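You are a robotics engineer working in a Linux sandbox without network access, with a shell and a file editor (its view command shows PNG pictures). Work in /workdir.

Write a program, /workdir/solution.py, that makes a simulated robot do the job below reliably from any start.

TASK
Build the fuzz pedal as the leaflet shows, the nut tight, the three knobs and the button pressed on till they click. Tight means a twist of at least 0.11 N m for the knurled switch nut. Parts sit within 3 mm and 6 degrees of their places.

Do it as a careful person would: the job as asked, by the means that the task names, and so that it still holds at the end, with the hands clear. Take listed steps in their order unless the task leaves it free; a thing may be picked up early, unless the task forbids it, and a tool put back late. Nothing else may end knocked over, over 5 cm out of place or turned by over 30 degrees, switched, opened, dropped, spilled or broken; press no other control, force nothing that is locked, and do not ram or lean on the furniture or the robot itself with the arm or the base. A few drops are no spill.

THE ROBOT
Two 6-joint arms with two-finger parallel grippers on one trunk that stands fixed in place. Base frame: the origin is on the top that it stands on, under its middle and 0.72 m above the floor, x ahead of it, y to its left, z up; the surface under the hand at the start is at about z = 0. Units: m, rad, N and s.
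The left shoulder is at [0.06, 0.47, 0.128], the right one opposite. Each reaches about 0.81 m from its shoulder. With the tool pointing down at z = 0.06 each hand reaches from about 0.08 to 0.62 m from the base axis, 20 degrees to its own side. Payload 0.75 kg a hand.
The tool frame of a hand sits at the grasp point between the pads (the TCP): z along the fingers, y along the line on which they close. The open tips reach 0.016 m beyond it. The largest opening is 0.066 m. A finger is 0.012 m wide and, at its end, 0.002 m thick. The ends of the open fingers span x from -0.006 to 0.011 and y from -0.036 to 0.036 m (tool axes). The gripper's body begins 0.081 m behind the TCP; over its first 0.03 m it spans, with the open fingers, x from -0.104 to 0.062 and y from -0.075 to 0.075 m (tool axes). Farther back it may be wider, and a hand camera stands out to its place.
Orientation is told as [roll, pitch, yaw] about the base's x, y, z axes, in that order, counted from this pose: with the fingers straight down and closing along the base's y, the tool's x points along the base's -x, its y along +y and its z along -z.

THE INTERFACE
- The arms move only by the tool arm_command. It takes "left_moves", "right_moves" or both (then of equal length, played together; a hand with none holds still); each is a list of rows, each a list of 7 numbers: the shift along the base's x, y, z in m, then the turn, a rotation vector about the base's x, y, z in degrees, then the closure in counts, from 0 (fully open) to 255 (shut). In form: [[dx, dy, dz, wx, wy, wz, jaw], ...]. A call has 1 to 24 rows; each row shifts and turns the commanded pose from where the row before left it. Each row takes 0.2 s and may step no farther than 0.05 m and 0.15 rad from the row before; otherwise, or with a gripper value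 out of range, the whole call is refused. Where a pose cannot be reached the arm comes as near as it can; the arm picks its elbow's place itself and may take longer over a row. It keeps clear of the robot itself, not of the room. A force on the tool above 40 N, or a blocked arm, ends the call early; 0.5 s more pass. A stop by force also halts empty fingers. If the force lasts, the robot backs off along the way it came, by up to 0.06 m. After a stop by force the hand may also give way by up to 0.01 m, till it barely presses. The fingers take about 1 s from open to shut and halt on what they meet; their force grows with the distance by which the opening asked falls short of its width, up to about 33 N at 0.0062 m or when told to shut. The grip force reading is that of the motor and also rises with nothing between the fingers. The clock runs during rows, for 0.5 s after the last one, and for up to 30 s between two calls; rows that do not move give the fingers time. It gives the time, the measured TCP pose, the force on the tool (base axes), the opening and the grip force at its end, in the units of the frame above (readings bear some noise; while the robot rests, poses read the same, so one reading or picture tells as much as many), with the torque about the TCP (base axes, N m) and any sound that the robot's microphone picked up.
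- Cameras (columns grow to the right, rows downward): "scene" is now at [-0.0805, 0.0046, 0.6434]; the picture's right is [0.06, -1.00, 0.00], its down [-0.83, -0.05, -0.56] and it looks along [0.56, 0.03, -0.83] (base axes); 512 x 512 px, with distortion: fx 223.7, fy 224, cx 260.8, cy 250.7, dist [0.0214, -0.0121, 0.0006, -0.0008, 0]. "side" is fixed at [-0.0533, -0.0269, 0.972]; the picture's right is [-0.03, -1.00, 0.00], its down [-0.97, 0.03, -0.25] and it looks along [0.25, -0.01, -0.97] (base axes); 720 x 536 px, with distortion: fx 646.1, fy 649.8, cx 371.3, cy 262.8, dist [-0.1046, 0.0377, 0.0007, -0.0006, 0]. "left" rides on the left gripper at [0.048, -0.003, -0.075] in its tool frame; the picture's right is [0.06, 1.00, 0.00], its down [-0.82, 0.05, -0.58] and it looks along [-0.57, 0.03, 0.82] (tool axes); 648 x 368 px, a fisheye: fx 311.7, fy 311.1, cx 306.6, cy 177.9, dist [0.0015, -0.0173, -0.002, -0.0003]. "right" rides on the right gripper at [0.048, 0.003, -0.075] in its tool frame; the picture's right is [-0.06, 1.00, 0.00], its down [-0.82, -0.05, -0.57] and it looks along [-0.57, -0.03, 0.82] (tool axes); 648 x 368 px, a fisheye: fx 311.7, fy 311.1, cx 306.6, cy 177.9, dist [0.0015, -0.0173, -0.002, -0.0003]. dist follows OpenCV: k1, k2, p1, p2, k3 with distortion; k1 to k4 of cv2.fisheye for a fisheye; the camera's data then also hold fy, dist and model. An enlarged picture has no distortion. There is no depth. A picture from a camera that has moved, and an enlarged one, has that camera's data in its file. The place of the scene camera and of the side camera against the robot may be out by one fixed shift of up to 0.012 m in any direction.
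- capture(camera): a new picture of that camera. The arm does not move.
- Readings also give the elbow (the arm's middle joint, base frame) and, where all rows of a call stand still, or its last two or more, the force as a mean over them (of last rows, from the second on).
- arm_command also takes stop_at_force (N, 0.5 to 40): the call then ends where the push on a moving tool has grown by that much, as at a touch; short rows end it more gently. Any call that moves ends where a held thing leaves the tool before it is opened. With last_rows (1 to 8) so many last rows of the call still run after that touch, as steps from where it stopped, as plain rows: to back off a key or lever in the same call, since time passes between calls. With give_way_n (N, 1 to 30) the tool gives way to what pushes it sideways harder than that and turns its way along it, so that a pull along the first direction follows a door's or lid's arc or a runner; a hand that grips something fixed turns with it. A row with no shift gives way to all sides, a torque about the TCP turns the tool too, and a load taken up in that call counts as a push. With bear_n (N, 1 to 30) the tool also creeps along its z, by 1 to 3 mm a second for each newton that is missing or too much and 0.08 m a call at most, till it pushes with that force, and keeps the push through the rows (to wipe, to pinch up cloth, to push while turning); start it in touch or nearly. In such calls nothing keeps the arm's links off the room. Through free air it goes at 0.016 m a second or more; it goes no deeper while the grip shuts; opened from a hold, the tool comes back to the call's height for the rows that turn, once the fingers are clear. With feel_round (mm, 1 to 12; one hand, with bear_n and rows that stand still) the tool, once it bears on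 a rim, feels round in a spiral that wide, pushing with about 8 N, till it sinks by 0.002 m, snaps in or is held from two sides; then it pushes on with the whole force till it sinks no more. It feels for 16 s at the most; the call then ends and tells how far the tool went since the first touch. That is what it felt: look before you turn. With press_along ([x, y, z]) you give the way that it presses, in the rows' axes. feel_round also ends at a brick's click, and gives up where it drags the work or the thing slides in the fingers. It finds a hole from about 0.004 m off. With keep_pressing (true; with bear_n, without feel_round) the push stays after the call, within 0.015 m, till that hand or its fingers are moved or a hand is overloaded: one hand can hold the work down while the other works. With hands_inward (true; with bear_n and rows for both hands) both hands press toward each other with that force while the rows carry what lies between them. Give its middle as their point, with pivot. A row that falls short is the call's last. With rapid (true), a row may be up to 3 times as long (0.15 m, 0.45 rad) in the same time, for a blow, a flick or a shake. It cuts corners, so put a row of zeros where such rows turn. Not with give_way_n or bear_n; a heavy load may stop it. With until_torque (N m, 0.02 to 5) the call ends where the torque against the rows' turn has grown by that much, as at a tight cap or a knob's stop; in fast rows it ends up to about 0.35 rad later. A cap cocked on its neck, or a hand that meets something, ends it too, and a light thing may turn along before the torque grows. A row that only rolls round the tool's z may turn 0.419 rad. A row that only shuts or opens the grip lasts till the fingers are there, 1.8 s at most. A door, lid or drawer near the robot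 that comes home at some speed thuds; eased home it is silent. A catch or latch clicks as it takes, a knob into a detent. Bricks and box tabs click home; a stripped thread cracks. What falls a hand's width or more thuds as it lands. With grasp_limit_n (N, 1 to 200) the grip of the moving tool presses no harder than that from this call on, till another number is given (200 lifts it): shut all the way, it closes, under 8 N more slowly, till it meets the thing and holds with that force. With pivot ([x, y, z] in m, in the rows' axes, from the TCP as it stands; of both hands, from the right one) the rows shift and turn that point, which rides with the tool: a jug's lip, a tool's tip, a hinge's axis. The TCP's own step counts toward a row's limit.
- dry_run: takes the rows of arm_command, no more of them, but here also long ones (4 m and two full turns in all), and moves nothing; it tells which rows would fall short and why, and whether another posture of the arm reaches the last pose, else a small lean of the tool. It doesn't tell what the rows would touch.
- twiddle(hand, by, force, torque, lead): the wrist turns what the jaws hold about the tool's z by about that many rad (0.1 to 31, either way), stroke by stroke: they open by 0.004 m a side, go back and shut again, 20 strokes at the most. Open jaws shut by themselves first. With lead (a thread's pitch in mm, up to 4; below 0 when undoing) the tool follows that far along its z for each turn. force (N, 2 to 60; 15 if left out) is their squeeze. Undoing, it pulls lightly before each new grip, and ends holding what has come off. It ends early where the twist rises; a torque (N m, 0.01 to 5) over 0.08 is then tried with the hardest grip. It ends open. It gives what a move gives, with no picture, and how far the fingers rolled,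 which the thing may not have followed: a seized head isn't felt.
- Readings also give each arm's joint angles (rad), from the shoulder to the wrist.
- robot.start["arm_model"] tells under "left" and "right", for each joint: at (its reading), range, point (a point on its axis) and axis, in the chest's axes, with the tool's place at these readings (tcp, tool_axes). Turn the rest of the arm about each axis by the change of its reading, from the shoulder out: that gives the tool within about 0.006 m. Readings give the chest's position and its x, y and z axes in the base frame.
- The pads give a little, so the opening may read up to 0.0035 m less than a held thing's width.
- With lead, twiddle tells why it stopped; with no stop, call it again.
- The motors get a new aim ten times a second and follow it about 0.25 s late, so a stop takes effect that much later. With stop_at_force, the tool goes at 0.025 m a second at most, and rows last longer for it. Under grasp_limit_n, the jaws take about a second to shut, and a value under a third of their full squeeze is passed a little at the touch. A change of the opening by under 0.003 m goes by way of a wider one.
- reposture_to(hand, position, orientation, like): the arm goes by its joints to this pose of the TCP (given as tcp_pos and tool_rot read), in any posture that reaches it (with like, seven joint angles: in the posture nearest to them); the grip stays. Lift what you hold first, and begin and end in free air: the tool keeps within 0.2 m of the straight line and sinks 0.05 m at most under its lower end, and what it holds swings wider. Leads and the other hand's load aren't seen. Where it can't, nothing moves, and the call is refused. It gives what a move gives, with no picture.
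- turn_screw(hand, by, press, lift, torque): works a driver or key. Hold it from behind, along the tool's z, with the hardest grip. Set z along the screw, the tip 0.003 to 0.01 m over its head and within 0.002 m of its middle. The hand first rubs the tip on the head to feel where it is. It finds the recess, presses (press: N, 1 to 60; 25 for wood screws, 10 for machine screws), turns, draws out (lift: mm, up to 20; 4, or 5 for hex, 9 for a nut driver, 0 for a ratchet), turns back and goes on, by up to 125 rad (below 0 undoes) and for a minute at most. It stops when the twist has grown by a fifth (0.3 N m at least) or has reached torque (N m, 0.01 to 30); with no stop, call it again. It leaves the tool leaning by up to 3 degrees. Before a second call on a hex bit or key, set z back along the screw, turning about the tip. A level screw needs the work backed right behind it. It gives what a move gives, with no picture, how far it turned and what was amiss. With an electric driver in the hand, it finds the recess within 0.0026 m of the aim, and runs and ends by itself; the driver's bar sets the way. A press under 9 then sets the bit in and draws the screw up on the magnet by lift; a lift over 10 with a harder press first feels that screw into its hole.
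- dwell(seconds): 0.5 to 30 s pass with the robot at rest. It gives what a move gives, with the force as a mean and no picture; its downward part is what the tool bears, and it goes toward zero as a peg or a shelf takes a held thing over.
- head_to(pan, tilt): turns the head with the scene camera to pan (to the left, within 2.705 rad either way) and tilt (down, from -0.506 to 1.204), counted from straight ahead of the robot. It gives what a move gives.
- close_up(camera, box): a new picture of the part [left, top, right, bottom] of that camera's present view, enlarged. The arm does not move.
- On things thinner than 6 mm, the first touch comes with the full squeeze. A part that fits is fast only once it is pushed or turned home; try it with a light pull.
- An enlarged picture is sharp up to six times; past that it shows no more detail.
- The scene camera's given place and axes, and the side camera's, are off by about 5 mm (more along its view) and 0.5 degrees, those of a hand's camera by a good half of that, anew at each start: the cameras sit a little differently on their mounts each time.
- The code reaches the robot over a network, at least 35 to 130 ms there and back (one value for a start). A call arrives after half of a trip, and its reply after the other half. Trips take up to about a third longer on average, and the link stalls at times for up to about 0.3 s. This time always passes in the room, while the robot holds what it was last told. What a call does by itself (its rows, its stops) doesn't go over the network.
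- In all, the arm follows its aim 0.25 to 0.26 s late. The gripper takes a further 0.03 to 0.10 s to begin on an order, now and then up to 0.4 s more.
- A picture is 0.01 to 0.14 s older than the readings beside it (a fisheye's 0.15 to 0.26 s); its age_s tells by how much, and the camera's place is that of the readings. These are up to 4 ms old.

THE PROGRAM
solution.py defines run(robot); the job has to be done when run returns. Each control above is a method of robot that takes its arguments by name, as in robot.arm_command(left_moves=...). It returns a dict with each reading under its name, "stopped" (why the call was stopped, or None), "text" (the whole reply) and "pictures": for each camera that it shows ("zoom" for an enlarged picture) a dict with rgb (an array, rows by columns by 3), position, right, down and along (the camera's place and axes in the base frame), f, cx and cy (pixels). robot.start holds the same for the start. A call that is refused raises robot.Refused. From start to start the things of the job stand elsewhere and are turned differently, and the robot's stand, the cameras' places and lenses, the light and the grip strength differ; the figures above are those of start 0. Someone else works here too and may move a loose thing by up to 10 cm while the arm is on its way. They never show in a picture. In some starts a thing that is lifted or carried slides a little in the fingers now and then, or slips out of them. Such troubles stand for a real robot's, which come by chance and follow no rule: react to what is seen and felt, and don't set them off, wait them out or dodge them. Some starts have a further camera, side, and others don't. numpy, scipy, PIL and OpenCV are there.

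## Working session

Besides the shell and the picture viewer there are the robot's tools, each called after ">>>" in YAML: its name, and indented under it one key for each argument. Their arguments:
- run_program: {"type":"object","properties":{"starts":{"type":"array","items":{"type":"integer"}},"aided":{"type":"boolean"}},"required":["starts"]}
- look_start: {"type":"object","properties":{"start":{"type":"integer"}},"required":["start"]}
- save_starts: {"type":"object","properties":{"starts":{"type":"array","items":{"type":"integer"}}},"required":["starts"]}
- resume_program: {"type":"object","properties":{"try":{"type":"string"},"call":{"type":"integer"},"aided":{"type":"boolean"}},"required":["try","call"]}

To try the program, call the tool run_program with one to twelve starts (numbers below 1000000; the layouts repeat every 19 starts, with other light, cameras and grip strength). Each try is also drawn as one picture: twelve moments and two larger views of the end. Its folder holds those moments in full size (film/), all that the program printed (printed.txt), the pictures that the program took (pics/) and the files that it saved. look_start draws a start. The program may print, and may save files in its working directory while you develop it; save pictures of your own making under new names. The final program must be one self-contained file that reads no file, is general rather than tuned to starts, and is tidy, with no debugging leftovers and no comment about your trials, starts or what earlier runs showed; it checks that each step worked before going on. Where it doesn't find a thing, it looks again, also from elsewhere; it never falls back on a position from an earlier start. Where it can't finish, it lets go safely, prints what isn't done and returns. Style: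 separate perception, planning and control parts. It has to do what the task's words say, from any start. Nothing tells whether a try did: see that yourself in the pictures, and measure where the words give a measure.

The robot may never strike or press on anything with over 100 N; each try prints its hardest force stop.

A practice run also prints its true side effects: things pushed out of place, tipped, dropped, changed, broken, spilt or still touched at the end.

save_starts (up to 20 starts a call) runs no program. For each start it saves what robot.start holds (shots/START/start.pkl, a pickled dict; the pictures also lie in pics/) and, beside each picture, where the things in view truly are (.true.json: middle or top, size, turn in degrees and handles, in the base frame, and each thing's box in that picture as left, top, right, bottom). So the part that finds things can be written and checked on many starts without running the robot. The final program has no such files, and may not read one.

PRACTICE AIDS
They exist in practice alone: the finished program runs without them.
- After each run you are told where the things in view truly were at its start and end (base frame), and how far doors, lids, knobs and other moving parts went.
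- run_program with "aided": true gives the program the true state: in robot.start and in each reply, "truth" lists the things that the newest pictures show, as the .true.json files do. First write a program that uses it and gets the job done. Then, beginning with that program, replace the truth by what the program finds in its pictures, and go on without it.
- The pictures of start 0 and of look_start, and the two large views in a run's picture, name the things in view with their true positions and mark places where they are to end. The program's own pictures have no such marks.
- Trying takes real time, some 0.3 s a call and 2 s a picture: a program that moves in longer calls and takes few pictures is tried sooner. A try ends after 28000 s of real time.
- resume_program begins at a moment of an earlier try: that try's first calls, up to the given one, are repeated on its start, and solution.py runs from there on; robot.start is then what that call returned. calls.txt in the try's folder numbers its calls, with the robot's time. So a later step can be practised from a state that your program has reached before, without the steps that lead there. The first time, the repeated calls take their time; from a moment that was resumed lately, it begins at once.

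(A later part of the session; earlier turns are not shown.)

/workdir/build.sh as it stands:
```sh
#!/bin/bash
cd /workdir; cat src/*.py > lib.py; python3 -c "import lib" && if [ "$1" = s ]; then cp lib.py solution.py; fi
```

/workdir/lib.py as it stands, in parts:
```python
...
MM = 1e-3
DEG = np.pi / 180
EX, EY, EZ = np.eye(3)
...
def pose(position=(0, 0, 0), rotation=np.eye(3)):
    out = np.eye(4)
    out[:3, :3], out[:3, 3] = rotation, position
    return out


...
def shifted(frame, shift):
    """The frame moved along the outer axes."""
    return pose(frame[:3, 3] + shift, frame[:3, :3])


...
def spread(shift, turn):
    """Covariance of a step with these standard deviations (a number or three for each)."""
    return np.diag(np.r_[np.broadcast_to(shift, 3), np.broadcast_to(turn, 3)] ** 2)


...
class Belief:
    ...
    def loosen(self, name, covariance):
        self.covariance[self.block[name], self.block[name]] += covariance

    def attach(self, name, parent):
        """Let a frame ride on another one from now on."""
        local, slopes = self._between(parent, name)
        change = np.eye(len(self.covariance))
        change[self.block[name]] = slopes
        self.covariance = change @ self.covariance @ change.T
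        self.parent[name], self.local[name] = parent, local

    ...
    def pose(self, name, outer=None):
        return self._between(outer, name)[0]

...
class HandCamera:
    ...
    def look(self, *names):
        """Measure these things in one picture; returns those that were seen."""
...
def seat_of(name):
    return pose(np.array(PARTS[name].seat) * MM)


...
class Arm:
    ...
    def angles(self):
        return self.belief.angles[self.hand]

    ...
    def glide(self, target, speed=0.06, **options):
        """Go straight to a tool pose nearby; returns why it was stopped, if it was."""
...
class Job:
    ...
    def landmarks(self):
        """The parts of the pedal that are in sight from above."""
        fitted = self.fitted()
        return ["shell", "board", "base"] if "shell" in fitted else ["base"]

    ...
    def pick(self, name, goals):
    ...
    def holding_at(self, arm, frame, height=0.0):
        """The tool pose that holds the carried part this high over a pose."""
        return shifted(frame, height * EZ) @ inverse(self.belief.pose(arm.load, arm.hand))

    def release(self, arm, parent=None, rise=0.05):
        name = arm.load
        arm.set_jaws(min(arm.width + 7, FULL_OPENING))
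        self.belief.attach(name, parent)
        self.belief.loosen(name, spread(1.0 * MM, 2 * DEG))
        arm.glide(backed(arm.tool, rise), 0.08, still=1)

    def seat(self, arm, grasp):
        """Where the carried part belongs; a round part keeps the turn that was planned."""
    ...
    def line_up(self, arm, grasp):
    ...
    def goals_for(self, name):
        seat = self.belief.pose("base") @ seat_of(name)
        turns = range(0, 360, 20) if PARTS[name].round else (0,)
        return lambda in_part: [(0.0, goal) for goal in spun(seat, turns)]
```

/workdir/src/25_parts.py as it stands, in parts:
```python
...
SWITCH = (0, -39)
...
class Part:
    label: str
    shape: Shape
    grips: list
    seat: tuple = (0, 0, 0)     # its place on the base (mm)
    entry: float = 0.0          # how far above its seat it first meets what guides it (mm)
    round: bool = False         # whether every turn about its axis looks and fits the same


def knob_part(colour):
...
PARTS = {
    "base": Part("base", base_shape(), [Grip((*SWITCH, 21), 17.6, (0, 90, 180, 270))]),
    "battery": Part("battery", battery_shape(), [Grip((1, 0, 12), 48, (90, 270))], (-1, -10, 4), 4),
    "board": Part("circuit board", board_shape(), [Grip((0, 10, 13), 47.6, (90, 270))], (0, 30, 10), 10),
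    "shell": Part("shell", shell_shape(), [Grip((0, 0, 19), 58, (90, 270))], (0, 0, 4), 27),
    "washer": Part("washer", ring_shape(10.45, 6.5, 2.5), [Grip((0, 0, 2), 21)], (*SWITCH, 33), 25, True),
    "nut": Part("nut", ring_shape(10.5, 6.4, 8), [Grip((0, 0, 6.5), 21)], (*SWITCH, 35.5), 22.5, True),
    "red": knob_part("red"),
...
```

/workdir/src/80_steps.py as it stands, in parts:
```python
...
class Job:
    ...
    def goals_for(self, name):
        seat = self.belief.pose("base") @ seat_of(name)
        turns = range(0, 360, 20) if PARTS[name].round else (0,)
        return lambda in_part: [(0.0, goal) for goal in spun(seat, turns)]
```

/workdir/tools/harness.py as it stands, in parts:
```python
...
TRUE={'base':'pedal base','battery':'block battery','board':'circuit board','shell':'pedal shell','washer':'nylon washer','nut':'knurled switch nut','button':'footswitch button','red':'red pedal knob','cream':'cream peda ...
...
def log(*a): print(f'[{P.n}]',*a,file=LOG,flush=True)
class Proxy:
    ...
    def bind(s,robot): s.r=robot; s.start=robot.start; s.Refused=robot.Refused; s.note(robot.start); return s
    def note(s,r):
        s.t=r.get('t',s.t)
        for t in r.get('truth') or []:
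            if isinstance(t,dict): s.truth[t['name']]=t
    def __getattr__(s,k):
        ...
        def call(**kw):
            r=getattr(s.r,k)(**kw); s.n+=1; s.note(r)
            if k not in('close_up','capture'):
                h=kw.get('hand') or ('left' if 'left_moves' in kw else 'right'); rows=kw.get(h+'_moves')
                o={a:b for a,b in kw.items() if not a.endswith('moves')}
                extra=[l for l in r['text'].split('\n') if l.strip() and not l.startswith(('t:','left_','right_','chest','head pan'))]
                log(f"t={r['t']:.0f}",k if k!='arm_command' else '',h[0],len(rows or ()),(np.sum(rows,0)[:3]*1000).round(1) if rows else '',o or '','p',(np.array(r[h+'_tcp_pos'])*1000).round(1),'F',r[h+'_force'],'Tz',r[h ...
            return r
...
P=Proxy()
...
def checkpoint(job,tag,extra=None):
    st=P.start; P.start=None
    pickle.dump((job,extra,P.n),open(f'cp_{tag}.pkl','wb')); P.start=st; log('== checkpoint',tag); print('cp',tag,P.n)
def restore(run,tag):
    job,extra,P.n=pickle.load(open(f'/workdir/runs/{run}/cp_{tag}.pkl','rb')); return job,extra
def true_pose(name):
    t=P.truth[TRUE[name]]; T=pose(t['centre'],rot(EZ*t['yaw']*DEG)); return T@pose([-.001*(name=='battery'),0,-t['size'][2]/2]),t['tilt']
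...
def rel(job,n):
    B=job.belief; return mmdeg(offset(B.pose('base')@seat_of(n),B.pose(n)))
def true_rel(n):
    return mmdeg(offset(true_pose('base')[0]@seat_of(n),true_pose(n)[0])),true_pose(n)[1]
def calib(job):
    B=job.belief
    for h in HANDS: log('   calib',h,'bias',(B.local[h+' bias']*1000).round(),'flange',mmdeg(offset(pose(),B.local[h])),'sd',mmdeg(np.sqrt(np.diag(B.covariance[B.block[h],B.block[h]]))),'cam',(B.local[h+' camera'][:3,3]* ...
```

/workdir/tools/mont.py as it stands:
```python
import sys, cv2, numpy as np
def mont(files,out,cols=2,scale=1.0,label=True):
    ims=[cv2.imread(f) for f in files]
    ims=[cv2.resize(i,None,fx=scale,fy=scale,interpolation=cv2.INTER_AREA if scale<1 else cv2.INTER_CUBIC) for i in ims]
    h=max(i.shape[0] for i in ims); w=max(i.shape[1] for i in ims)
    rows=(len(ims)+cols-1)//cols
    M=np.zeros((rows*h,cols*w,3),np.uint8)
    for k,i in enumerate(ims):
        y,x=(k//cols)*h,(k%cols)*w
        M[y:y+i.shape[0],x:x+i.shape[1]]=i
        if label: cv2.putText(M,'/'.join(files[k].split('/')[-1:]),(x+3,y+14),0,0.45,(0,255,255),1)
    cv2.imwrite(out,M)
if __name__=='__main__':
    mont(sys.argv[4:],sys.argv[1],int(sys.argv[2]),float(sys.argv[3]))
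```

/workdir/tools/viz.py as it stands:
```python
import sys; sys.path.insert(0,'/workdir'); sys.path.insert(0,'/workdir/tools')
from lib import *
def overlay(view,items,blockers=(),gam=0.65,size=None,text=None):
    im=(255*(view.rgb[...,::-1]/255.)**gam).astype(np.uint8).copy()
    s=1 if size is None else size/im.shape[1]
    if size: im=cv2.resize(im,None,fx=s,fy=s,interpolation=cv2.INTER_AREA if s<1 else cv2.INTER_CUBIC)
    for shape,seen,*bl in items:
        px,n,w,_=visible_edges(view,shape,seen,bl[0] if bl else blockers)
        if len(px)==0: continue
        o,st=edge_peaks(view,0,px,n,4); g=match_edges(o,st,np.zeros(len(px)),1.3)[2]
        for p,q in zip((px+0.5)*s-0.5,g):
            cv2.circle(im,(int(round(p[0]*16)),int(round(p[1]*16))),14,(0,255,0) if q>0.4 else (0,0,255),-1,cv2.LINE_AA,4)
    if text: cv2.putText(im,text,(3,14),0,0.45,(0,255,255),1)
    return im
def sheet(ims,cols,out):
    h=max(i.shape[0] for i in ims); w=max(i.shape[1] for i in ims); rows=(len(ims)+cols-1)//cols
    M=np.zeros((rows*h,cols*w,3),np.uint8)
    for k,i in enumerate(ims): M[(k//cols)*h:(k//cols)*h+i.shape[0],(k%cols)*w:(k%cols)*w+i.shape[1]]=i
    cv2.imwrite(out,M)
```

```bash
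cd /workdir/runs/010_start7 && sed -n 1,130p log.txt | cut -c1-190
```

```text
[1] t=1 head_to r 0  {'pan': 0.0, 'tilt': 1.1} p [339.5 -96.2 212.7] F [4.8, 5.1, 4.9] Tz -0.01 w 66.0 0.0  
[3] t=4  l 10 [-104.3  251.8  -11.9]  p [267.1 438.9 206.9] F [8.7, -2.1, 3.3] Tz 0.01 w 65.9 0.1  left joints allow a turn about the tool's z of: [3.142, -2.793]
[4] t=7  r 12 [ -72.1 -344.8  -11.4]  p [ 268.4 -439.7  208.3] F [8.6, 1.3, 3.0] Tz -0.02 w 66.0 0.0  right joints allow a turn about the tool's z of: [2.793, -3.142]
[5] t=10  l 12 [ -47.4 -340.3  -88.2]  p [219.3 100.9 111.8] F [-4.8, 9.6, -1.8] Tz 0.03 w 65.9 0.0  left joints allow a turn about the tool's z of: [3.316, -2.618]
[6]    fit left 0.95 137 innov [ 1.   1.5  5.  -0.   0.3  0.3] sd [3.5 3.5 3.5 0.4 0.4 0.4] 0.5s
[6] fingers True
[7]    fit base 0.69 264 innov [-2.  -2.5  0.3  0.   0.5  1. ] sd [15.5 14.1 11.1  2.3  2.7  4. ] 0.5s
[8] t=14  l 12 [ 50.7 341.6  91.8]  p [268.9 444.3 204.1] F [-0.3, -1.1, -7.0] Tz 0.06 w 65.9 0.0  left joints allow a turn about the tool's z of: [3.142, -2.793]
[9] t=17  r 12 [-47.8 338.9 -90.6]  p [ 217.7 -106.5  112.7] F [-4.4, -11.3, -2.9] Tz 0.0 w 66.0 0.0  right joints allow a turn about the tool's z of: [2.618, -3.316]
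[10]    fit right 0.98 136 innov [ 5.3 -2.   1.  -0.1  0.1 -0.4] sd [3.5 3.5 3.5 0.4 0.4 0.4] 0.1s
[10] fingers True
[11]    fit base 0.76 44 innov [ 11.9  12.4 -10.4   2.5  -1.2   1. ] sd [15.5 15.2 15.   2.3  2.7  3.2] 0.3s
[12] t=19 head_to r 0  {'pan': 0.0, 'tilt': 1.1} p [ 217.8 -106.2  112.9] F [-4.6, -10.5, -1.4] Tz -0.03 w 66.0 0.0  
[13] == checkpoint start
[13]    grasp battery ('left', 'cost 1.4 open 62 z-axis in part', array([ 0.,  0., -1.]), 'cam side', array([0.8, 0.6]), array([-1.,  0.])) 0.4s
[14] t=23  r 12 [  56.5 -331.1   92.4]  p [ 275.4 -432.5  205.1] F [2.2, 1.3, -5.5] Tz 0.03 w 66.0 0.1  right joints allow a turn about the tool's z of: [2.793, -3.142]
[15] t=28  l 22 [-185.8 -312.9 -108.8]  p [ 84.5 134.3  96.1] F [-0.4, 9.9, 0.5] Tz -0.01 w 62.3 0.1  left joints allow a turn about the tool's z of: [2.094, -4.014]
[16]    fit battery 0.82 139 innov [-3.6 -1.  -0.1  1.3  0.2  0.5] sd [5.1 4.7 3.4 1.2 1.3 3.3] 0.1s
[16]    grasp battery ('left', 'cost 1.4 open 62 z-axis in part', array([ 0.,  0., -1.]), 'cam side', array([0.8, 0.6]), array([-1.,  0.])) 0.2s
[17] t=30  l 5 [ -2.    0.5 -49.9]  p [ 83.4 130.2  52.2] F [0.5, -1.3, 5.6] Tz 0.06 w 62.3 0.0  left joints allow a turn about the tool's z of: [2.094, -3.84]
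[18]    fit battery 0.80 135 innov [-0.3  0.2 -0.3  0.1  0.1 -0. ] sd [1.6 1.4 1.1 0.4 0.6 0.3] 0.1s
[19] t=32  l 5 [  3.5   4.4 -12.7]  p [ 86.1 134.7  39.6] F [0.2, -0.9, 4.9] Tz 0.07 w 62.3 0.0  left joints allow a turn about the tool's z of: [2.094, -3.84]
[20] t=33  l 5 [-0.6 -5.9 11. ]  p [ 86.1 133.5  40.5] F [-0.1, 0.2, -7.5] Tz -0.08 w 62.3 0.1  left joints allow a turn about the tool's z of: [2.094, -3.84]
[21] t=35  l 6 [ -1.1   5.6 -25.6]  p [ 85.2 135.8  25.9] F [0.3, -1.5, 5.9] Tz 0.06 w 62.3 0.1  left joints allow a turn about the tool's z of: [2.094, -3.84]
[22]    fit battery 0.86 142 innov [ 0.1 -0.  -0.4 -0.2  0.1  0. ] sd [1.3 1.1 0.9 0.3 0.4 0.3] 0.2s
[23] t=36  l 2 [ 0.8 -1.6 -3.1]  p [ 85.1 135.8  21.6] F [-0.1, 4.3, 3.6] Tz 0.09 w 62.3 0.1  left joints allow a turn about the tool's z of: [2.094, -3.84]
[24] t=37  l 2 [-0.8 -4.4  9. ]  p [ 85.5 132.3  23.9] F [1.5, -12.6, -3.9] Tz 0.06 w 62.3 0.0  left joints allow a turn about the tool's z of: [2.094, -3.84]
[25] t=38  l 2 [ 0.9  3.4 -7.4]  p [ 84.2 135.6  22.6] F [-0.9, 6.1, 0.2] Tz -0.05 w 62.3 0.0  left joints allow a turn about the tool's z of: [2.094, -3.84]
[26] t=39  l 2 [ 1.5 -1.7  0.4]  p [ 85.3 135.7  22.7] F [-1.6, 9.1, 0.9] Tz 0.08 w 62.3 0.2  left joints allow a turn about the tool's z of: [2.094, -3.84]
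[27] t=40  l 2 [-0.5 -2.5  0.3]  p [ 85.4 134.   22.7] F [-1.2, 8.2, 2.1] Tz -0.01 w 62.3 0.0  left joints allow a turn about the tool's z of: [2.094, -3.84]
[28] t=42  l 1 [0. 0. 0.]  p [ 85.9 133.6  22.7] F [-0.5, 8.0, 1.9] Tz -0.01 w 46.8 33.3  left joints allow a turn about the tool's z of: [2.094, -3.84]
[29] t=44  l 7 [ 0.5 -1.5 49.2]  p [ 86.9 131.1  63.5] F [0.3, -4.3, -8.0] Tz 0.02 w 46.8 33.0  left joints allow a turn about the tool's z of: [2.094, -3.84]
[30]    fit battery 0.85 140 innov [ 0.4 -0.2  0.7 -0.1 -0.   0.1] sd [1.5 1.4 1.2 3.  3.  3. ] 0.2s
[30] == checkpoint battery_held
[31] t=50  l 22 [102.3 -80.7  21. ]  p [187.8  50.7  89.9] F [-2.2, 11.6, -2.3] Tz 0.01 w 46.8 33.0  left joints allow a turn about the tool's z of: [4.363, -1.745]
[32]    fit battery 0.83 137 innov [-0.1 -0.  -0.1  0.1  0.2 -0. ] sd [0.1 0.2 0.3 0.3 0.3 0.2] 0.1s
[32]    fit base 0.77 129 innov [ 2.4 -2.1  2.9  0.8 -0.1  0.2] sd [4.4 4.6 1.6 0.6 0.6 3.2] 0.2s
[33] t=52  l 8 [  3.6   3.7 -54.1]  p [192.7  49.1  40.6] F [-0.3, -2.1, 5.1] Tz -0.06 w 46.8 32.5  left joints allow a turn about the tool's z of: [4.189, -1.745]
[34]    fit battery 0.82 125 innov [-0.1  0.   0.   0.1  0.1 -0. ] sd [0.1 0.1 0.2 0.2 0.2 0.1] 0.1s
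[34]    fit base 0.79 172 innov [ 0.3  0.2  0.4 -0.  -0.2  0.1] sd [1.5 1.1 1.1 0.4 0.4 0.3] 0.1s
[35] t=54  l 2 [-1.2  4.1 -4.8]  p [191.5  52.9  34.4] F [0.8, -2.3, 3.2] Tz -0.07 w 46.8 32.7  left joints allow a turn about the tool's z of: [4.189, -1.745]
[35] lined up [-0.3  0.1  6.   0.2 -0.  -0. ]
[35] == checkpoint battery_lined
[36] t=56  l 7 [ -1.7   0.8 -12.2]  p [191.   53.7  27.7] F [-1.1, 5.8, 11.4] Tz -0.04 w 46.8 32.9  left joints allow a turn about the tool's z of: [4.189, -1.745]
[36] down [ 0.5  0.7 -0.7  0.3 -0.  -0. ]
[37]    fit battery 0.85 109 innov [-0.1 -0.3 -0.3 -0.4  0.3 -0.1] sd [0.7 0.7 0.7 2.  2.  2. ] 0.2s
[37]    fit base 0.77 168 innov [ 0.1  0.1 -0.2 -0.  -0.   0.1] sd [1.5 1.3 0.8 0.3 0.3 1. ] 0.2s
[37] looked [ 0.6 -0.1 -1.3 -0.2  0.2 -0.2] (array([1. , 1. , 0.5, 0. , 0. , 0. ]), 0)
[38] t=58  l 1 [0. 0. 0.]  p [191.3  53.5  27.8] F [-0.3, 3.6, -1.1] Tz 0.06 w 53.8 0.1  left joints allow a turn about the tool's z of: [4.189, -1.745]
[39] t=60  l 8 [ 1.1 -3.7 64.1]  p [190.9  55.   71.1] F [1.0, -3.0, -8.3] Tz 0.0 w 53.8 0.0  left joints allow a turn about the tool's z of: [4.189, -1.745]
[40]    fit battery 0.88 149 innov [ 2.2  0.3  0.3  0.2 -0.1  0.1] sd [1.8 1.3 1.4 2.1 2.1 2. ] 0.1s
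[40]    fit base 0.68 192 innov [-1.3 -0.4  1.4  0.2  0.1 -0. ] sd [0.9 0.6 0.7 0.2 0.2 0.2] 0.1s
[40] released [ 2.2  0.4 -1.2 -0.1  0.3 -0.1] (array([2. , 1. , 1.5, 0. , 0. , 0. ]), 0)
[40]    calib left bias [ 3.  3.  4. -3. -9. -7.] flange [ 1.9  0.2  0.1  0.1 -0.   0. ] sd [1.5 1.5 1.8 0.2 0.2 0.2] cam [ 47.1  -4.3 -79.5]
[40]    calib right bias [ -6. -14.  -3. -26.  22.  19.] flange [ 0.2 -0.2 -0.4  0.  -0.   0. ] sd [2.  2.  2.  0.2 0.2 0.2] cam [ 43.3   6.1 -75.8]
[40] == checkpoint battery
[40]    grasp board ('left', 'cost 0.5 open 62 z-axis in part', array([ 0.,  0., -1.]), 'cam side', array([0.7, 0.7]), array([-1., -0.])) 0.2s
[41] t=66  l 21 [224.7  41.3  19.1]  p [413.3  93.3  99.8] F [-10.5, 10.7, -0.7] Tz 0.04 w 61.9 0.1  left joints allow a turn about the tool's z of: [1.396, -4.538]
[42]    fit board 0.75 249 innov [ 0.3 -1.9 -1.5 -0.   0.1 -0.6] sd [4.  4.5 3.3 1.1 1.1 3.2] 0.2s
[42]    grasp board ('left', 'cost 0.5 open 62 z-axis in part', array([ 0.,  0., -1.]), 'cam side', array([0.7, 0.7]), array([-1., -0.])) 0.1s
[43] t=68  l 5 [ -1.6  -1.8 -42.5]  p [415.3  90.7  61.8] F [1.5, -1.4, 4.5] Tz 0.05 w 61.9 0.0  left joints allow a turn about the tool's z of: [1.396, -4.538]
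[44]    fit board 0.72 233 innov [-0.1 -0.1 -0.6  0.  -0.  -0. ] sd [1.7 1.2 1.2 0.3 0.4 0.2] 0.1s
[45] t=69  l 2 [-3.4 -0.8 -2.8]  p [411.4  91.   48.9] F [10.0, -10.1, 1.2] Tz -0.06 w 61.9 0.1  left joints allow a turn about the tool's z of: [1.571, -4.538]
[46] t=70  l 5 [ 3.8  0.8 11.4]  p [410.5  91.7  50.5] F [2.3, -2.0, -8.8] Tz 0.01 w 61.9 0.1  left joints allow a turn about the tool's z of: [1.571, -4.538]
[47] t=71  l 2 [ 3.1 -1.5  8.2]  p [412.3  90.1  60. ] F [6.4, -7.4, -4.4] Tz 0.03 w 61.9 0.1  left joints allow a turn about the tool's z of: [1.571, -4.538]
[48] t=73  l 7 [ -1.4   2.4 -46.5]  p [415.4  90.   33.3] F [0.1, -1.1, 4.3] Tz -0.02 w 61.9 0.0  left joints allow a turn about the tool's z of: [1.396, -4.538]
[49]    fit board 0.69 218 innov [-0.5 -0.1 -0.3  0.  -0.  -0. ] sd [1.5 0.9 1.2 0.2 0.3 0.3] 0.2s
[50] t=74  l 2 [-5.1 -1.1 -8.9]  p [411.8  91.6  24.6] F [-0.2, 0.3, 3.6] Tz -0.04 w 61.9 0.1  left joints allow a turn about the tool's z of: [1.571, -4.538]
[51] t=75  l 2 [ 1.5 -0.8  0.4]  p [410.4  91.9  20.1] F [-11.1, 11.5, 0.4] Tz 0.04 w 61.9 0.1  left joints allow a turn about the tool's z of: [1.571, -4.538]
[52] t=77  l 5 [ 5.2 -1.3 15.7]  p [412.3  90.5  23.1] F [-1.2, 1.4, -4.9] Tz 0.04 w 61.9 0.1  left joints allow a turn about the tool's z of: [1.396, -4.538]
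[53] t=78  l 1 [0. 0. 0.]  p [413.3  90.8  23.6] F [-1.8, 1.9, 0.9] Tz 0.04 w 46.4 32.9  left joints allow a turn about the tool's z of: [1.396, -4.538]
[54] t=80  l 6 [-0.1  0.2 41.8]  p [413.9  90.5  61.4] F [2.7, -2.3, -8.4] Tz 0.02 w 46.4 32.8  left joints allow a turn about the tool's z of: [1.396, -4.538]
[55]    fit board 0.64 195 innov [ 0.4  0.1  0.5  0.  -0.1  0.3] sd [1.4 1.3 1.4 3.  3.  3. ] 0.4s
[55] == checkpoint board_held
[56] t=86  l 23 [-275.3  -36.1   18.4]  p [141.4  53.2  99.8] F [-0.8, -4.0, 4.3] Tz -0.04 w 46.4 31.9  left joints allow a turn about the tool's z of: [4.363, -1.571]
[57]    fit board 0.77 236 innov [-0.   0.3  0.3  0.1 -0.   0. ] sd [0.1 0.2 0.3 0.2 0.2 0.2] 0.1s
[57]    fit base 0.89 76 innov [ 0.1 -0.1  0.6 -0.4 -0.1 -0. ] sd [1.9 1.5 1.1 0.3 0.3 0.4] 0.1s
[58] t=89  l 8 [ -0.1   1.7 -51.4]  p [140.5  52.7  50.3] F [-0.5, -1.0, 4.3] Tz -0.03 w 46.4 32.2  left joints allow a turn about the tool's z of: [4.363, -1.571]
[59]    fit board 0.78 238 innov [-0.   0.2  0.1  0.1  0.   0. ] sd [0.  0.1 0.2 0.1 0.1 0.1] 0.1s
[59]    fit base 0.72 124 innov [-0.1 -0.3 -0.1  0.2  0.4 -0.2] sd [1.5 0.9 0.9 0.2 0.3 0.3] 0.1s
[60] t=90  l 2 [ 1.3  0.4 -3.7]  p [142.2  53.3  48.1] F [-0.2, -1.6, 4.8] Tz -0.01 w 46.4 32.7  left joints allow a turn about the tool's z of: [4.363, -1.571]
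[60] lined up [ 0.1 -0.4 13.3 -0.  -0.   0. ]
[60] == checkpoint board_lined
[61] t=92  l 7 [ -2.5  -0.3 -15.3]  p [141.9  53.3  35. ] F [0.6, -4.6, 13.9] Tz 0.01 w 46.4 33.0  left joints allow a turn about the tool's z of: [4.363, -1.571]
[61] down [-0.1 -0.1  0.2  0.1  0.2  0.1]
[62]    fit board 0.76 211 innov [-0.   0.1  0.3 -0.1  0.1 -0. ] sd [0.7 0.7 0.7 2.  2.  2. ] 0.3s
[62]    fit base 0.73 136 innov [-0.5 -0.   0.5  0.2  0.3 -0. ] sd [1.5 1.3 0.8 0.2 0.3 1. ] 0.2s
[62] looked [ 0.3 -0.3  0.  -0.2 -0.   0.1] (array([0., 0., 1., 0., 0., 0.]), 0)
[63] t=95  l 1 [0. 0. 0.]  p [141.8  53.1  35.1] F [-1.9, 5.2, -0.7] Tz -0.07 w 53.6 0.0  left joints allow a turn about the tool's z of: [4.363, -1.571]
[64] t=97  l 7 [ 0.6 -3.  63.7]  p [141.1  55.5  79.7] F [-0.1, -2.0, -8.1] Tz -0.01 w 53.6 0.0  left joints allow a turn about the tool's z of: [4.363, -1.571]
[65]    fit board 0.80 254 innov [ 0.9 -0.5  0.4  0.1 -0.2 -2. ] sd [1.8 1.2 1.4 2.  2.  2. ] 0.2s
[65]    fit base 0.77 182 innov [-0.8 -0.4  0.4  0.4  0.4 -0.2] sd [0.9 0.7 0.7 0.2 0.2 0.2] 0.1s
[65] released [ 1.1  0.2  0.1  0.  -0.1 -1.6] (array([ 1.,  0.,  1.,  0.,  0., -2.]), 0)
[65]    calib left bias [  1.   4.   1.  -3.  -6. -19.] flange [ 2.1 -0.   0.2  0.1 -0.1  0. ] sd [1.3 1.3 1.7 0.2 0.2 0.2] cam [ 47.1  -4.3 -79.5]
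[65]    calib right bias [ -5. -13.  -2. -23.  23.  27.] flange [ 0.2 -0.2 -0.3  0.  -0.   0. ] sd [2.  2.  2.  0.2 0.2 0.2] cam [ 43.3   6.2 -75.7]
[65] == checkpoint board
[65]    grasp shell ('left', 'cost 0.2 open 66 z-axis in part', array([ 0.,  0., -1.]), 'cam side', array([-0.7,  0.7]), array([-1.,  0.])) 0.0s
[66] t=101  l 14 [249.9 322.4  25.3]  p [391.  372.7 117.5] F [-8.9, 2.1, -2.4] Tz 0.01 w 66.1 0.0  left joints allow a turn about the tool's z of: [2.443, -3.491]
[67]    fit shell 0.93 156 innov [-1.3 -2.7 -2.2 -3.7  8.3 -0.6] sd [ 3.6  3.7  3.2 10.  10.   3.1] 0.2s
[67]    grasp shell ('left', 'cost 0.4 open 66 z-axis in part', array([ 0.,  0., -1.]), 'cam side', array([-0.7,  0.7]), array([-1.,  0.])) 0.2s
[68] t=103  l 5 [ -0.9   7.6 -53.1]  p [391.9 380.4  67.9] F [1.4, -0.3, 5.0] Tz -0.12 w 66.1 0.1  left joints allow a turn about the tool's z of: [2.269, -3.665]
[69]    fit shell 0.91 163 innov [-0.6 -0.1 -0.2 -0.3 -0.1  0.1] sd [1.6 1.8 1.1 0.4 0.4 0.4] 0.1s
[70] t=104  l 2 [ -2.3  -3.5 -10.6]  p [389.2 378.3  56.9] F [1.5, 0.6, 5.0] Tz -0.17 w 66.1 0.0  left joints allow a turn about the tool's z of: [2.269, -3.665]
[71] t=106  l 5 [ 5. -1. 11.]  p [389.3 377.1  57.7] F [1.8, -0.4, -7.6] Tz 0.08 w 66.1 0.0  left joints allow a turn about the tool's z of: [2.269, -3.665]
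[72] t=107  l 6 [ -4.7  -3.  -29.5]  p [388.7 373.7  38.2] F [-3.9, 0.3, 1.3] Tz 0.09 w 66.1 0.0  left joints allow a turn about the tool's z of: [2.269, -3.665]
[73]    fit shell 0.85 147 innov [-0.1  0.8 -0.8  0.1 -0.   0.1] sd [1.1 1.3 0.9 0.3 0.3 0.3] 0.1s
[74] t=108  l 2 [ 0.9  1.2 -1.9]  p [388.9 373.8  37.7] F [0.8, 0.5, 5.1] Tz 0.01 w 66.1 0.2  left joints allow a turn about the tool's z of: [2.269, -3.665]
[75] t=110  l 1 [0. 0. 0.]  p [388.8 374.   37.4] F [-0.7, 0.9, 7.6] Tz -0.02 w 57.0 32.7  left joints allow a turn about the tool's z of: [2.269, -3.665]
[76] t=112  l 7 [ 2.4 -0.4 50.1]  p [387.6 374.6  74.4] F [1.8, 0.1, -8.9] Tz 0.1 w 57.0 32.6  left joints allow a turn about the tool's z of: [2.269, -3.665]
[77]    fit shell 0.83 143 innov [-0.4 -0.7  0.7 -0.2 -0.1 -0. ] sd [1.1 1.1 1.1 3.  3.  3. ] 0.2s
[77] == checkpoint shell_held
[78] t=116  l 13 [-135.4 -325.4   19.2]  p [255.1  48.3  99.2] F [-5.8, 13.3, -2.3] Tz 0.02 w 57.0 32.8  left joints allow a turn about the tool's z of: [4.189, -1.745]
[79]    fit shell 0.88 151 innov [ 0.   0.   0.  -0.  -0.1 -0. ] sd [0.1 0.2 0.3 0.2 0.2 0.2] 0.1s
[79]    fit base 0.00 0 innov [0. 0. 0. 0. 0. 0.] sd [2.  1.5 1.  0.3 0.3 0.3] 0.0s
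[80] t=118  l 6 [-75.9   4.5   8.7]  p [181.2  54.5 100.7] F [4.4, -15.9, -0.9] Tz -0.06 w 57.0 33.5  left joints allow a turn about the tool's z of: [4.363, -1.745]
[81] t=119  l 7 [  1.1   1.1 -42.3]  p [180.6  54.3  71.6] F [-0.3, -0.9, 4.9] Tz -0.05 w 57.0 32.8  left joints allow a turn about the tool's z of: [4.363, -1.745]
[82]    fit shell 0.89 153 innov [-0.   0.   0.1  0.  -0.  -0. ] sd [0.1 0.1 0.2 0.1 0.2 0.1] 0.1s
[82]    fit base 0.00 0 innov [ 0.  0.  0.  0. -0.  0.] sd [1.5 1.4 0.9 0.3 0.3 0.4] 0.0s
[83] t=121  l 2 [ 1.5 -0.8 -5.2]  p [182.6  54.   66.6] F [-0.7, -0.3, 3.2] Tz -0.02 w 57.0 32.6  left joints allow a turn about the tool's z of: [4.189, -1.745]
[84] t=122  l 2 [-0.8  0.3  0.2]  p [181.9  54.   65.3] F [-0.5, 0.0, 0.5] Tz -0.02 w 57.0 32.9  left joints allow a turn about the tool's z of: [4.189, -1.745]
[84] lined up [ 0.6  0.6 28.6  0.4  0.1  0.1]
[84] == checkpoint shell_lined
[85] t=125  l 12 [ -1.2   0.8 -33.4]  p [180.9  54.1  35.9] F [1.7, -3.6, 11.1] Tz -0.01 w 57.0 32.5  left joints allow a turn about the tool's z of: [4.189, -1.745]
[85] down [ 0.8  1.3 -0.8 -0.1 -0.  -0. ]
[86]    fit shell 0.92 124 innov [-0.1 -0.   0.1 -0.3  0.1 -0. ] sd [0.7 0.7 0.7 2.  2.  2. ] 0.2s
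[86]    fit base 0.70 18 innov [-0.2  0.7  0.1  0.   0.2  0.1] sd [1.7 1.6 0.9 0.2 0.3 1.1] 0.0s
[86] looked [ 0.9  0.3 -0.7 -0.5 -0.1 -0.3] (array([1. , 1. , 0.5, 0. , 0. , 0. ]), 0)
[87] t=127  l 1 [0. 0. 0.]  p [181.2  54.2  36. ] F [0.9, -2.3, 0.7] Tz 0.03 w 64.0 0.1  left joints allow a turn about the tool's z of: [4.189, -1.745]
[88] t=129  l 7 [ 0.2 -1.7 63. ]  p [181.1  56.5  81.4] F [2.8, -7.5, -4.9] Tz 0.01 w 64.0 0.0  left joints allow a turn about the tool's z of: [4.189, -1.745]
[89]    fit shell 0.89 139 innov [ 1.  -1.2  1.4 -0.   0.1 -0.9] sd [1.8 1.3 1.4 2.  2.  2. ] 0.1s
```

View /workdir/runs/010_start7/film.png

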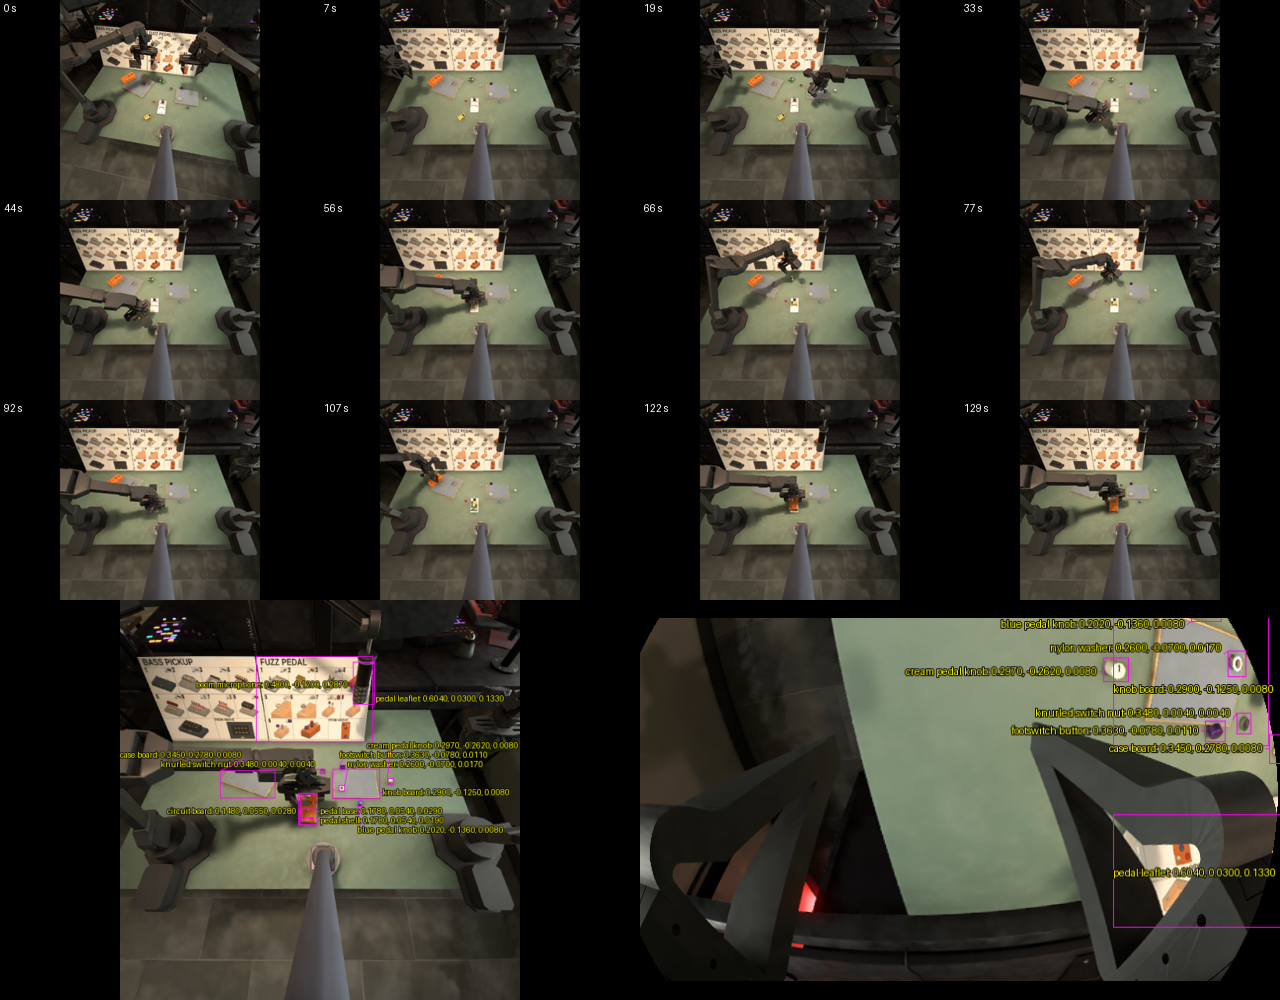

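```bash
cd /workdir/runs/010_start7 && python3 ../../tools/mont.py ../../v/a.png 2 1.0 ov/037.jpg ov/040.jpg ov/065.jpg ov/089.jpg; tail -5 log.txt | cut -c1-200
```

```text
[89]    fit base 0.61 15 innov [-0.1  0.4  0.9 -0.1  0.4 -0. ] sd [0.2 0.3 0.5 0.2 0.2 0.3] 0.1s
[89] released [ 0.6  0.2 -0.4 -0.4  0.1 -0.9] (array([ 0. ,  0. ,  0.5,  0. ,  0. , -1. ]), 0)
[89]    calib left bias [  1.   4.   3.  -4.  -7. -14.] flange [ 2.2  0.1 -0.2  0.1 -0.   0. ] sd [1.3 1.2 1.6 0.2 0.2 0.2] cam [ 47.1  -4.3 -79.5]
[89]    calib right bias [ -6. -13.  -3. -25.  21.  22.] flange [ 0.2 -0.2 -0.3  0.  -0.   0. ] sd [2.  2.  2.  0.2 0.2 0.2] cam [ 43.3   6.1 -75.7]
[89] == checkpoint shell
```

View /workdir/v/a.png

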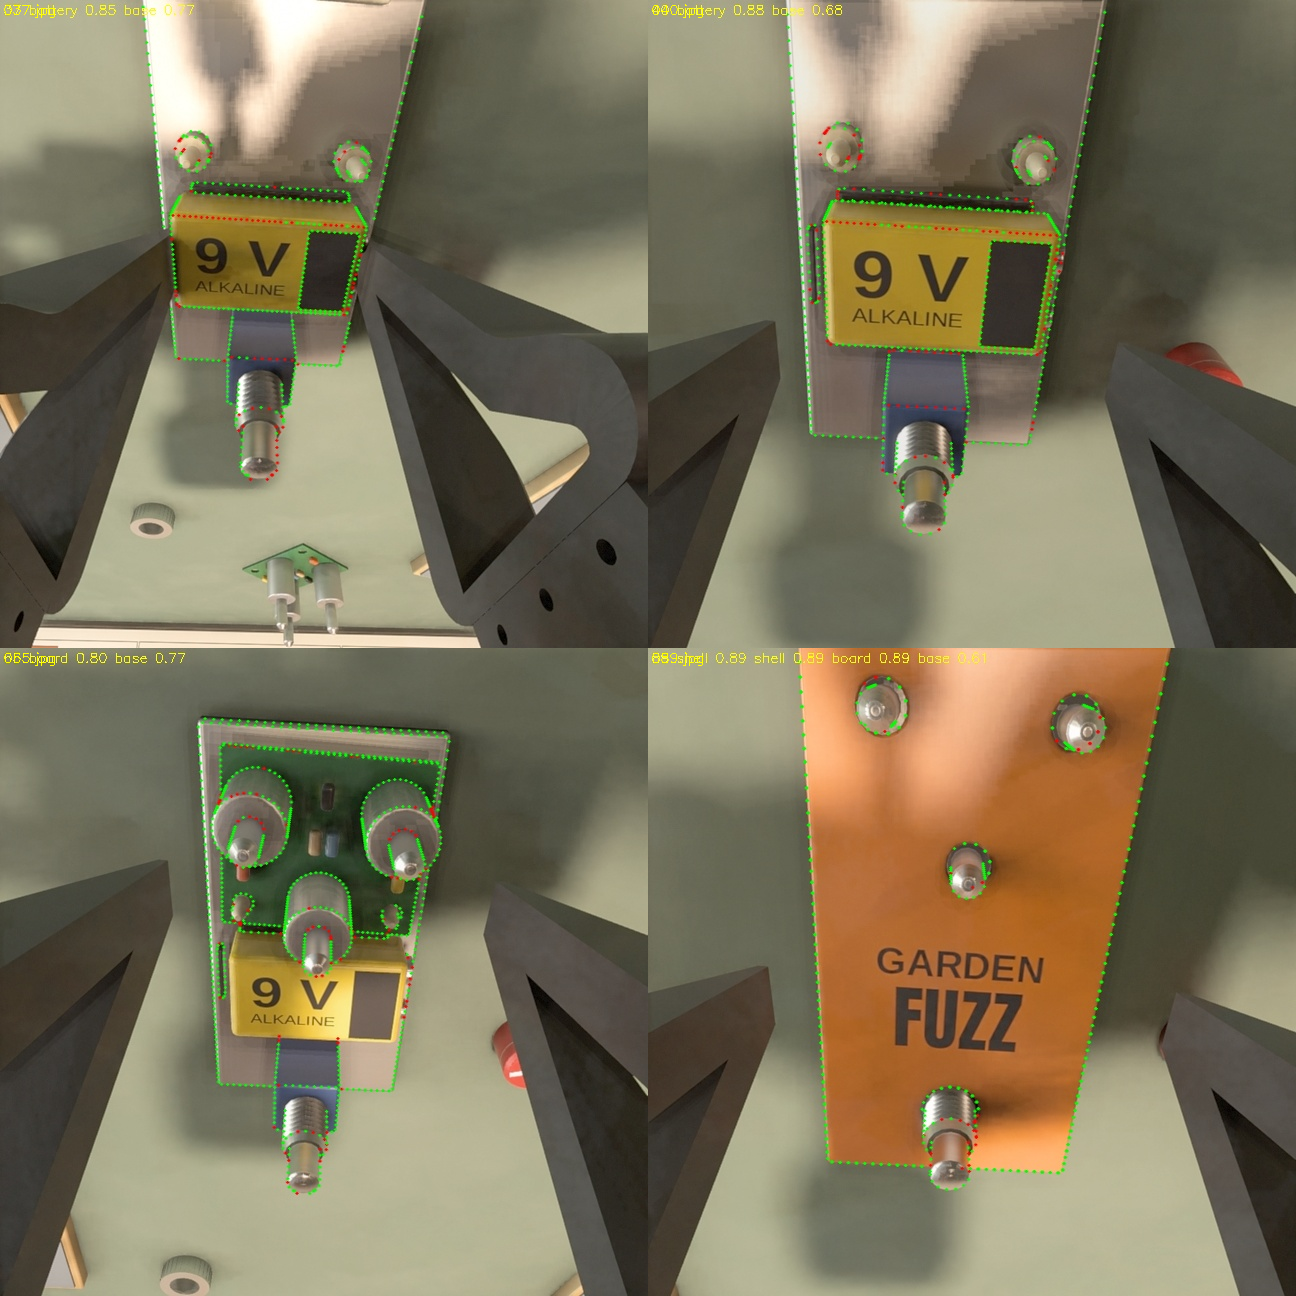

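```bash
cd /workdir && python3 - <<'EOF'
p='tools/harness.py'; s=open(p).read()
s=s.replace("not l.startswith(('t:','left_','right_','chest','head pan'))]","not l.startswith(('t:','left_','right_','chest','head pan','left joints','right joints'))]")
s=s.replace("true_pose(n)[0])),true_pose(n)[1]","true_pose(n)[0])),true_pose(n)[1],P.truth[TRUE[n]]['foot_top_z']")
open(p,'w').write(s)
EOF
cat > solution.py <<'EOF'
import sys; sys.path.insert(0,'/workdir/tools')
from harness import *
def relook(job,arm,name,tag):
    job.belief.loosen('base',spread(np.array([1,1,0])*MM,np.array([0,0,1])*DEG)); job.belief.loosen(name,spread(.7*MM,2*DEG))
    arm.camera.look(*job.landmarks(),name); log(tag,rel(job,name),true_rel(name))
def run(robot):
    P.bind(robot); job,_=restore('010_start7','shell')
    log([ (n,true_rel(n)) for n in('base','battery','board','shell') if TRUE[n] in P.truth])
    name='washer'
    arm,grasp=job.pick(name,job.goals_for(name)); job.line_up(arm,grasp); log('lined up',rel(job,name))
    arm.glide(job.holding_at(arm,job.seat(arm,grasp),0.005),0.02,still=1); relook(job,arm,name,'down')
    job.release(arm,'base',0.04); job.belief.loosen(name,spread(np.array([1,1,4])*MM,2*DEG)); relook(job,arm,name,'released'); checkpoint(job,name)
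    name='nut'
    arm,grasp=job.pick(name,job.goals_for(name)); job.line_up(arm,grasp); log('lined up',rel(job,name)); checkpoint(job,'nut_lined',(arm.hand,grasp))
    arm.glide(job.holding_at(arm,job.seat(arm,grasp),0.011),0.02,still=1); relook(job,arm,name,'down')
    arm.glide(job.holding_at(arm,job.seat(arm,grasp),0.005),0.02,still=1); relook(job,arm,name,'down')
    checkpoint(job,'nut_on',(arm.hand,grasp))
    for k in range(3):
        r=P.twiddle(hand=arm.hand,by=12,force=15,lead=1.0,torque=0.15); arm.note(r); arm.aim=arm.angles.copy()
        if k==0: job.belief.attach(name,'base')
        job.belief.loosen(name,spread(np.array([.5,.5,2])*MM,2*DEG)); relook(job,arm,name,'twiddled'); log(P.truth[TRUE[name]])
    calib(job)
EOF
```

```text
(no output)
```

>>> resume_program:
  try: "runs/010_start7"
  call: 89
  aided: true

```text
start 7: the program crashed; ended at 129 s after 0 calls; force stops 0; side effects: none; picture: runs/011_start7/film.png
truly, at the start (base frame, m): pedal base middle [0.178, 0.052, 0.029], turned 90.0 degrees; block battery middle [0.088, 0.135, 0.009], turned -50.0 degrees; circuit board middle [0.408, 0.085, 0.017], turned -43.0 degrees; pedal shell middle [0.386, 0.374, 0.022], turned 46.0 degrees; nylon washer middle [0.26, -0.07, 0.017], turned -90.0 degrees; knurled switch nut middle [0.348, 0.004, 0.004], turned -123.0 degrees; footswitch button middle [0.363, -0.078, 0.011], turned 101.0 degrees; blue pedal knob middle [0.202, -0.136, 0.008], turned 125.0 degrees; red pedal knob middle [0.212, 0.119, 0.008], turned -166.0 degrees; cream pedal knob middle [0.297, -0.262, 0.008], turned 99.0 degrees; boom microphone middle [0.48, -0.12, 0.287], turned 90.0 degrees; knob board middle [0.29, -0.125, 0.008], turned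 -90.0 degrees; case board middle [0.345, 0.278, 0.008], turned -110.0 degrees; pedal leaflet middle [0.604, 0.03, 0.133], turned -90.0 degrees; pickup leaflet middle [0.604, 0.455, 0.133], turned -90.0 degrees
truly, at the end (base frame, m): pedal base middle [0.178, 0.053, 0.029], turned 90.0 degrees; block battery middle [0.187, 0.055, 0.014], turned 91.0 degrees; circuit board middle [0.148, 0.054, 0.028], turned 89.0 degrees; pedal shell middle [0.177, 0.054, 0.019], turned 89.0 degrees; nylon washer middle [0.26, -0.07, 0.017], turned -90.0 degrees; knurled switch nut middle [0.348, 0.004, 0.004], turned -123.0 degrees; footswitch button middle [0.363, -0.078, 0.011], turned 101.0 degrees; blue pedal knob middle [0.202, -0.136, 0.008], turned 125.0 degrees; red pedal knob middle [0.212, 0.119, 0.008], turned -166.0 degrees; cream pedal knob middle [0.297, -0.262, 0.008], turned 99.0 degrees; knob board middle [0.29, -0.125, 0.008], turned -90.0 degrees; case board middle [0.345, 0.278, 0.008], turned -110.0 degrees; boom microphone middle [0.48, -0.12, 0.287], turned 90.0 degrees; pedal leaflet middle [0.604, 0.03, 0.133], turned -90.0 degrees
Traceback (most recent call last):
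  File "solution.py", line 10, in run
    arm,grasp=job.pick(name,job.goals_for(name)); job.line_up(arm,grasp); log('lined up',rel(job,name))
              ~~~~~~~~^^^^^^^^^^^^^^^^^^^^^^^^^^
  File "/workdir/lib.py", line 1184, in pick
    raise Trouble(f"no grasp for the {PARTS[name].label}")
lib.Trouble: no grasp for the washer
```

```bash
cd /workdir && python3 - <<'EOF'
p='src/25_parts.py'; s=open(p).read()
s=s.replace('''    round: bool = False         # whether every turn about its axis looks and fits the same
''','''    round: bool = False         # whether every turn about its axis looks and fits the same
    drop: float = 0.0           # how far above its seat it is let go (mm)
''')
s=s.replace("(*SWITCH, 33), 25, True)","(*SWITCH, 33), 25, True, 6)").replace("(*SWITCH, 35.5), 22.5, True)","(*SWITCH, 35.5), 22.5, True, 8)")
open(p,'w').write(s)
p='src/80_steps.py'; s=open(p).read()
s=s.replace('''        seat = self.belief.pose("base") @ seat_of(name)
        turns''','''        seat = shifted(self.belief.pose("base") @ seat_of(name), PARTS[name].drop * MM * EZ)
        turns''')
open(p,'w').write(s)
EOF
./build.sh; cat runs/011_start7/log.txt
```

```text
[89] [('base', (array([0., 0., 0., 0., 0., 0.]), 0, [0.0, 0.058])), ('battery', (array([2. , 1. , 1.5, 0. , 0. , 1. ]), 0, [0.005, 0.022])), ('board', (array([ 1.,  0.,  1.,  0.,  0., -1.]), 0, [0.011, 0.045])), ('shell', (array([ 1. ,  1. ,  0.5,  0. ,  0. , -1. ]), 0, [0.005, 0.034]))]
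[89]    grasp washer None 35.0s
```

>>> resume_program:
  try: "runs/010_start7"
  call: 89
  aided: true

```text
start 7: the program ran to its end; ended at 401 s after 52 calls; force stops 0; side effects: fz shell is still touched; picture: runs/012_start7/film.png
truly, at the start (base frame, m): pedal base middle [0.178, 0.052, 0.029], turned 90.0 degrees; block battery middle [0.088, 0.135, 0.009], turned -50.0 degrees; circuit board middle [0.408, 0.085, 0.017], turned -43.0 degrees; pedal shell middle [0.386, 0.374, 0.022], turned 46.0 degrees; nylon washer middle [0.26, -0.07, 0.017], turned -90.0 degrees; knurled switch nut middle [0.348, 0.004, 0.004], turned -123.0 degrees; footswitch button middle [0.363, -0.078, 0.011], turned 101.0 degrees; blue pedal knob middle [0.202, -0.136, 0.008], turned 125.0 degrees; red pedal knob middle [0.212, 0.119, 0.008], turned -166.0 degrees; cream pedal knob middle [0.297, -0.262, 0.008], turned 99.0 degrees; boom microphone middle [0.48, -0.12, 0.287], turned 90.0 degrees; knob board middle [0.29, -0.125, 0.008], turned -90.0 degrees; case board middle [0.345, 0.278, 0.008], turned -110.0 degrees; pedal leaflet middle [0.604, 0.03, 0.133], turned -90.0 degrees; pickup leaflet middle [0.604, 0.455, 0.133], turned -90.0 degrees
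truly, at the end (base frame, m): pedal base middle [0.166, 0.064, 0.029], turned 92.0 degrees; circuit board middle [0.136, 0.064, 0.028], turned 90.0 degrees; pedal shell middle [0.166, 0.065, 0.019], turned 91.0 degrees; nylon washer middle [0.263, 0.055, 0.001], turned 158.0 degrees; knurled switch nut middle [0.205, 0.066, 0.046], turned 96.0 degrees; footswitch button middle [0.363, -0.078, 0.011], turned 101.0 degrees; blue pedal knob middle [0.202, -0.136, 0.008], turned 125.0 degrees; red pedal knob middle [0.212, 0.119, 0.008], turned -166.0 degrees; cream pedal knob middle [0.297, -0.262, 0.008], turned 99.0 degrees; knob board middle [0.29, -0.125, 0.008], turned -90.0 degrees; case board middle [0.345, 0.278, 0.008], turned -110.0 degrees; pedal leaflet middle [0.604, 0.03, 0.133], turned -90.0 degrees; boom microphone middle [0.48, -0.12, 0.287], turned 90.0 degrees
cp washer 112
cp nut_lined 131
cp nut_on 135
```

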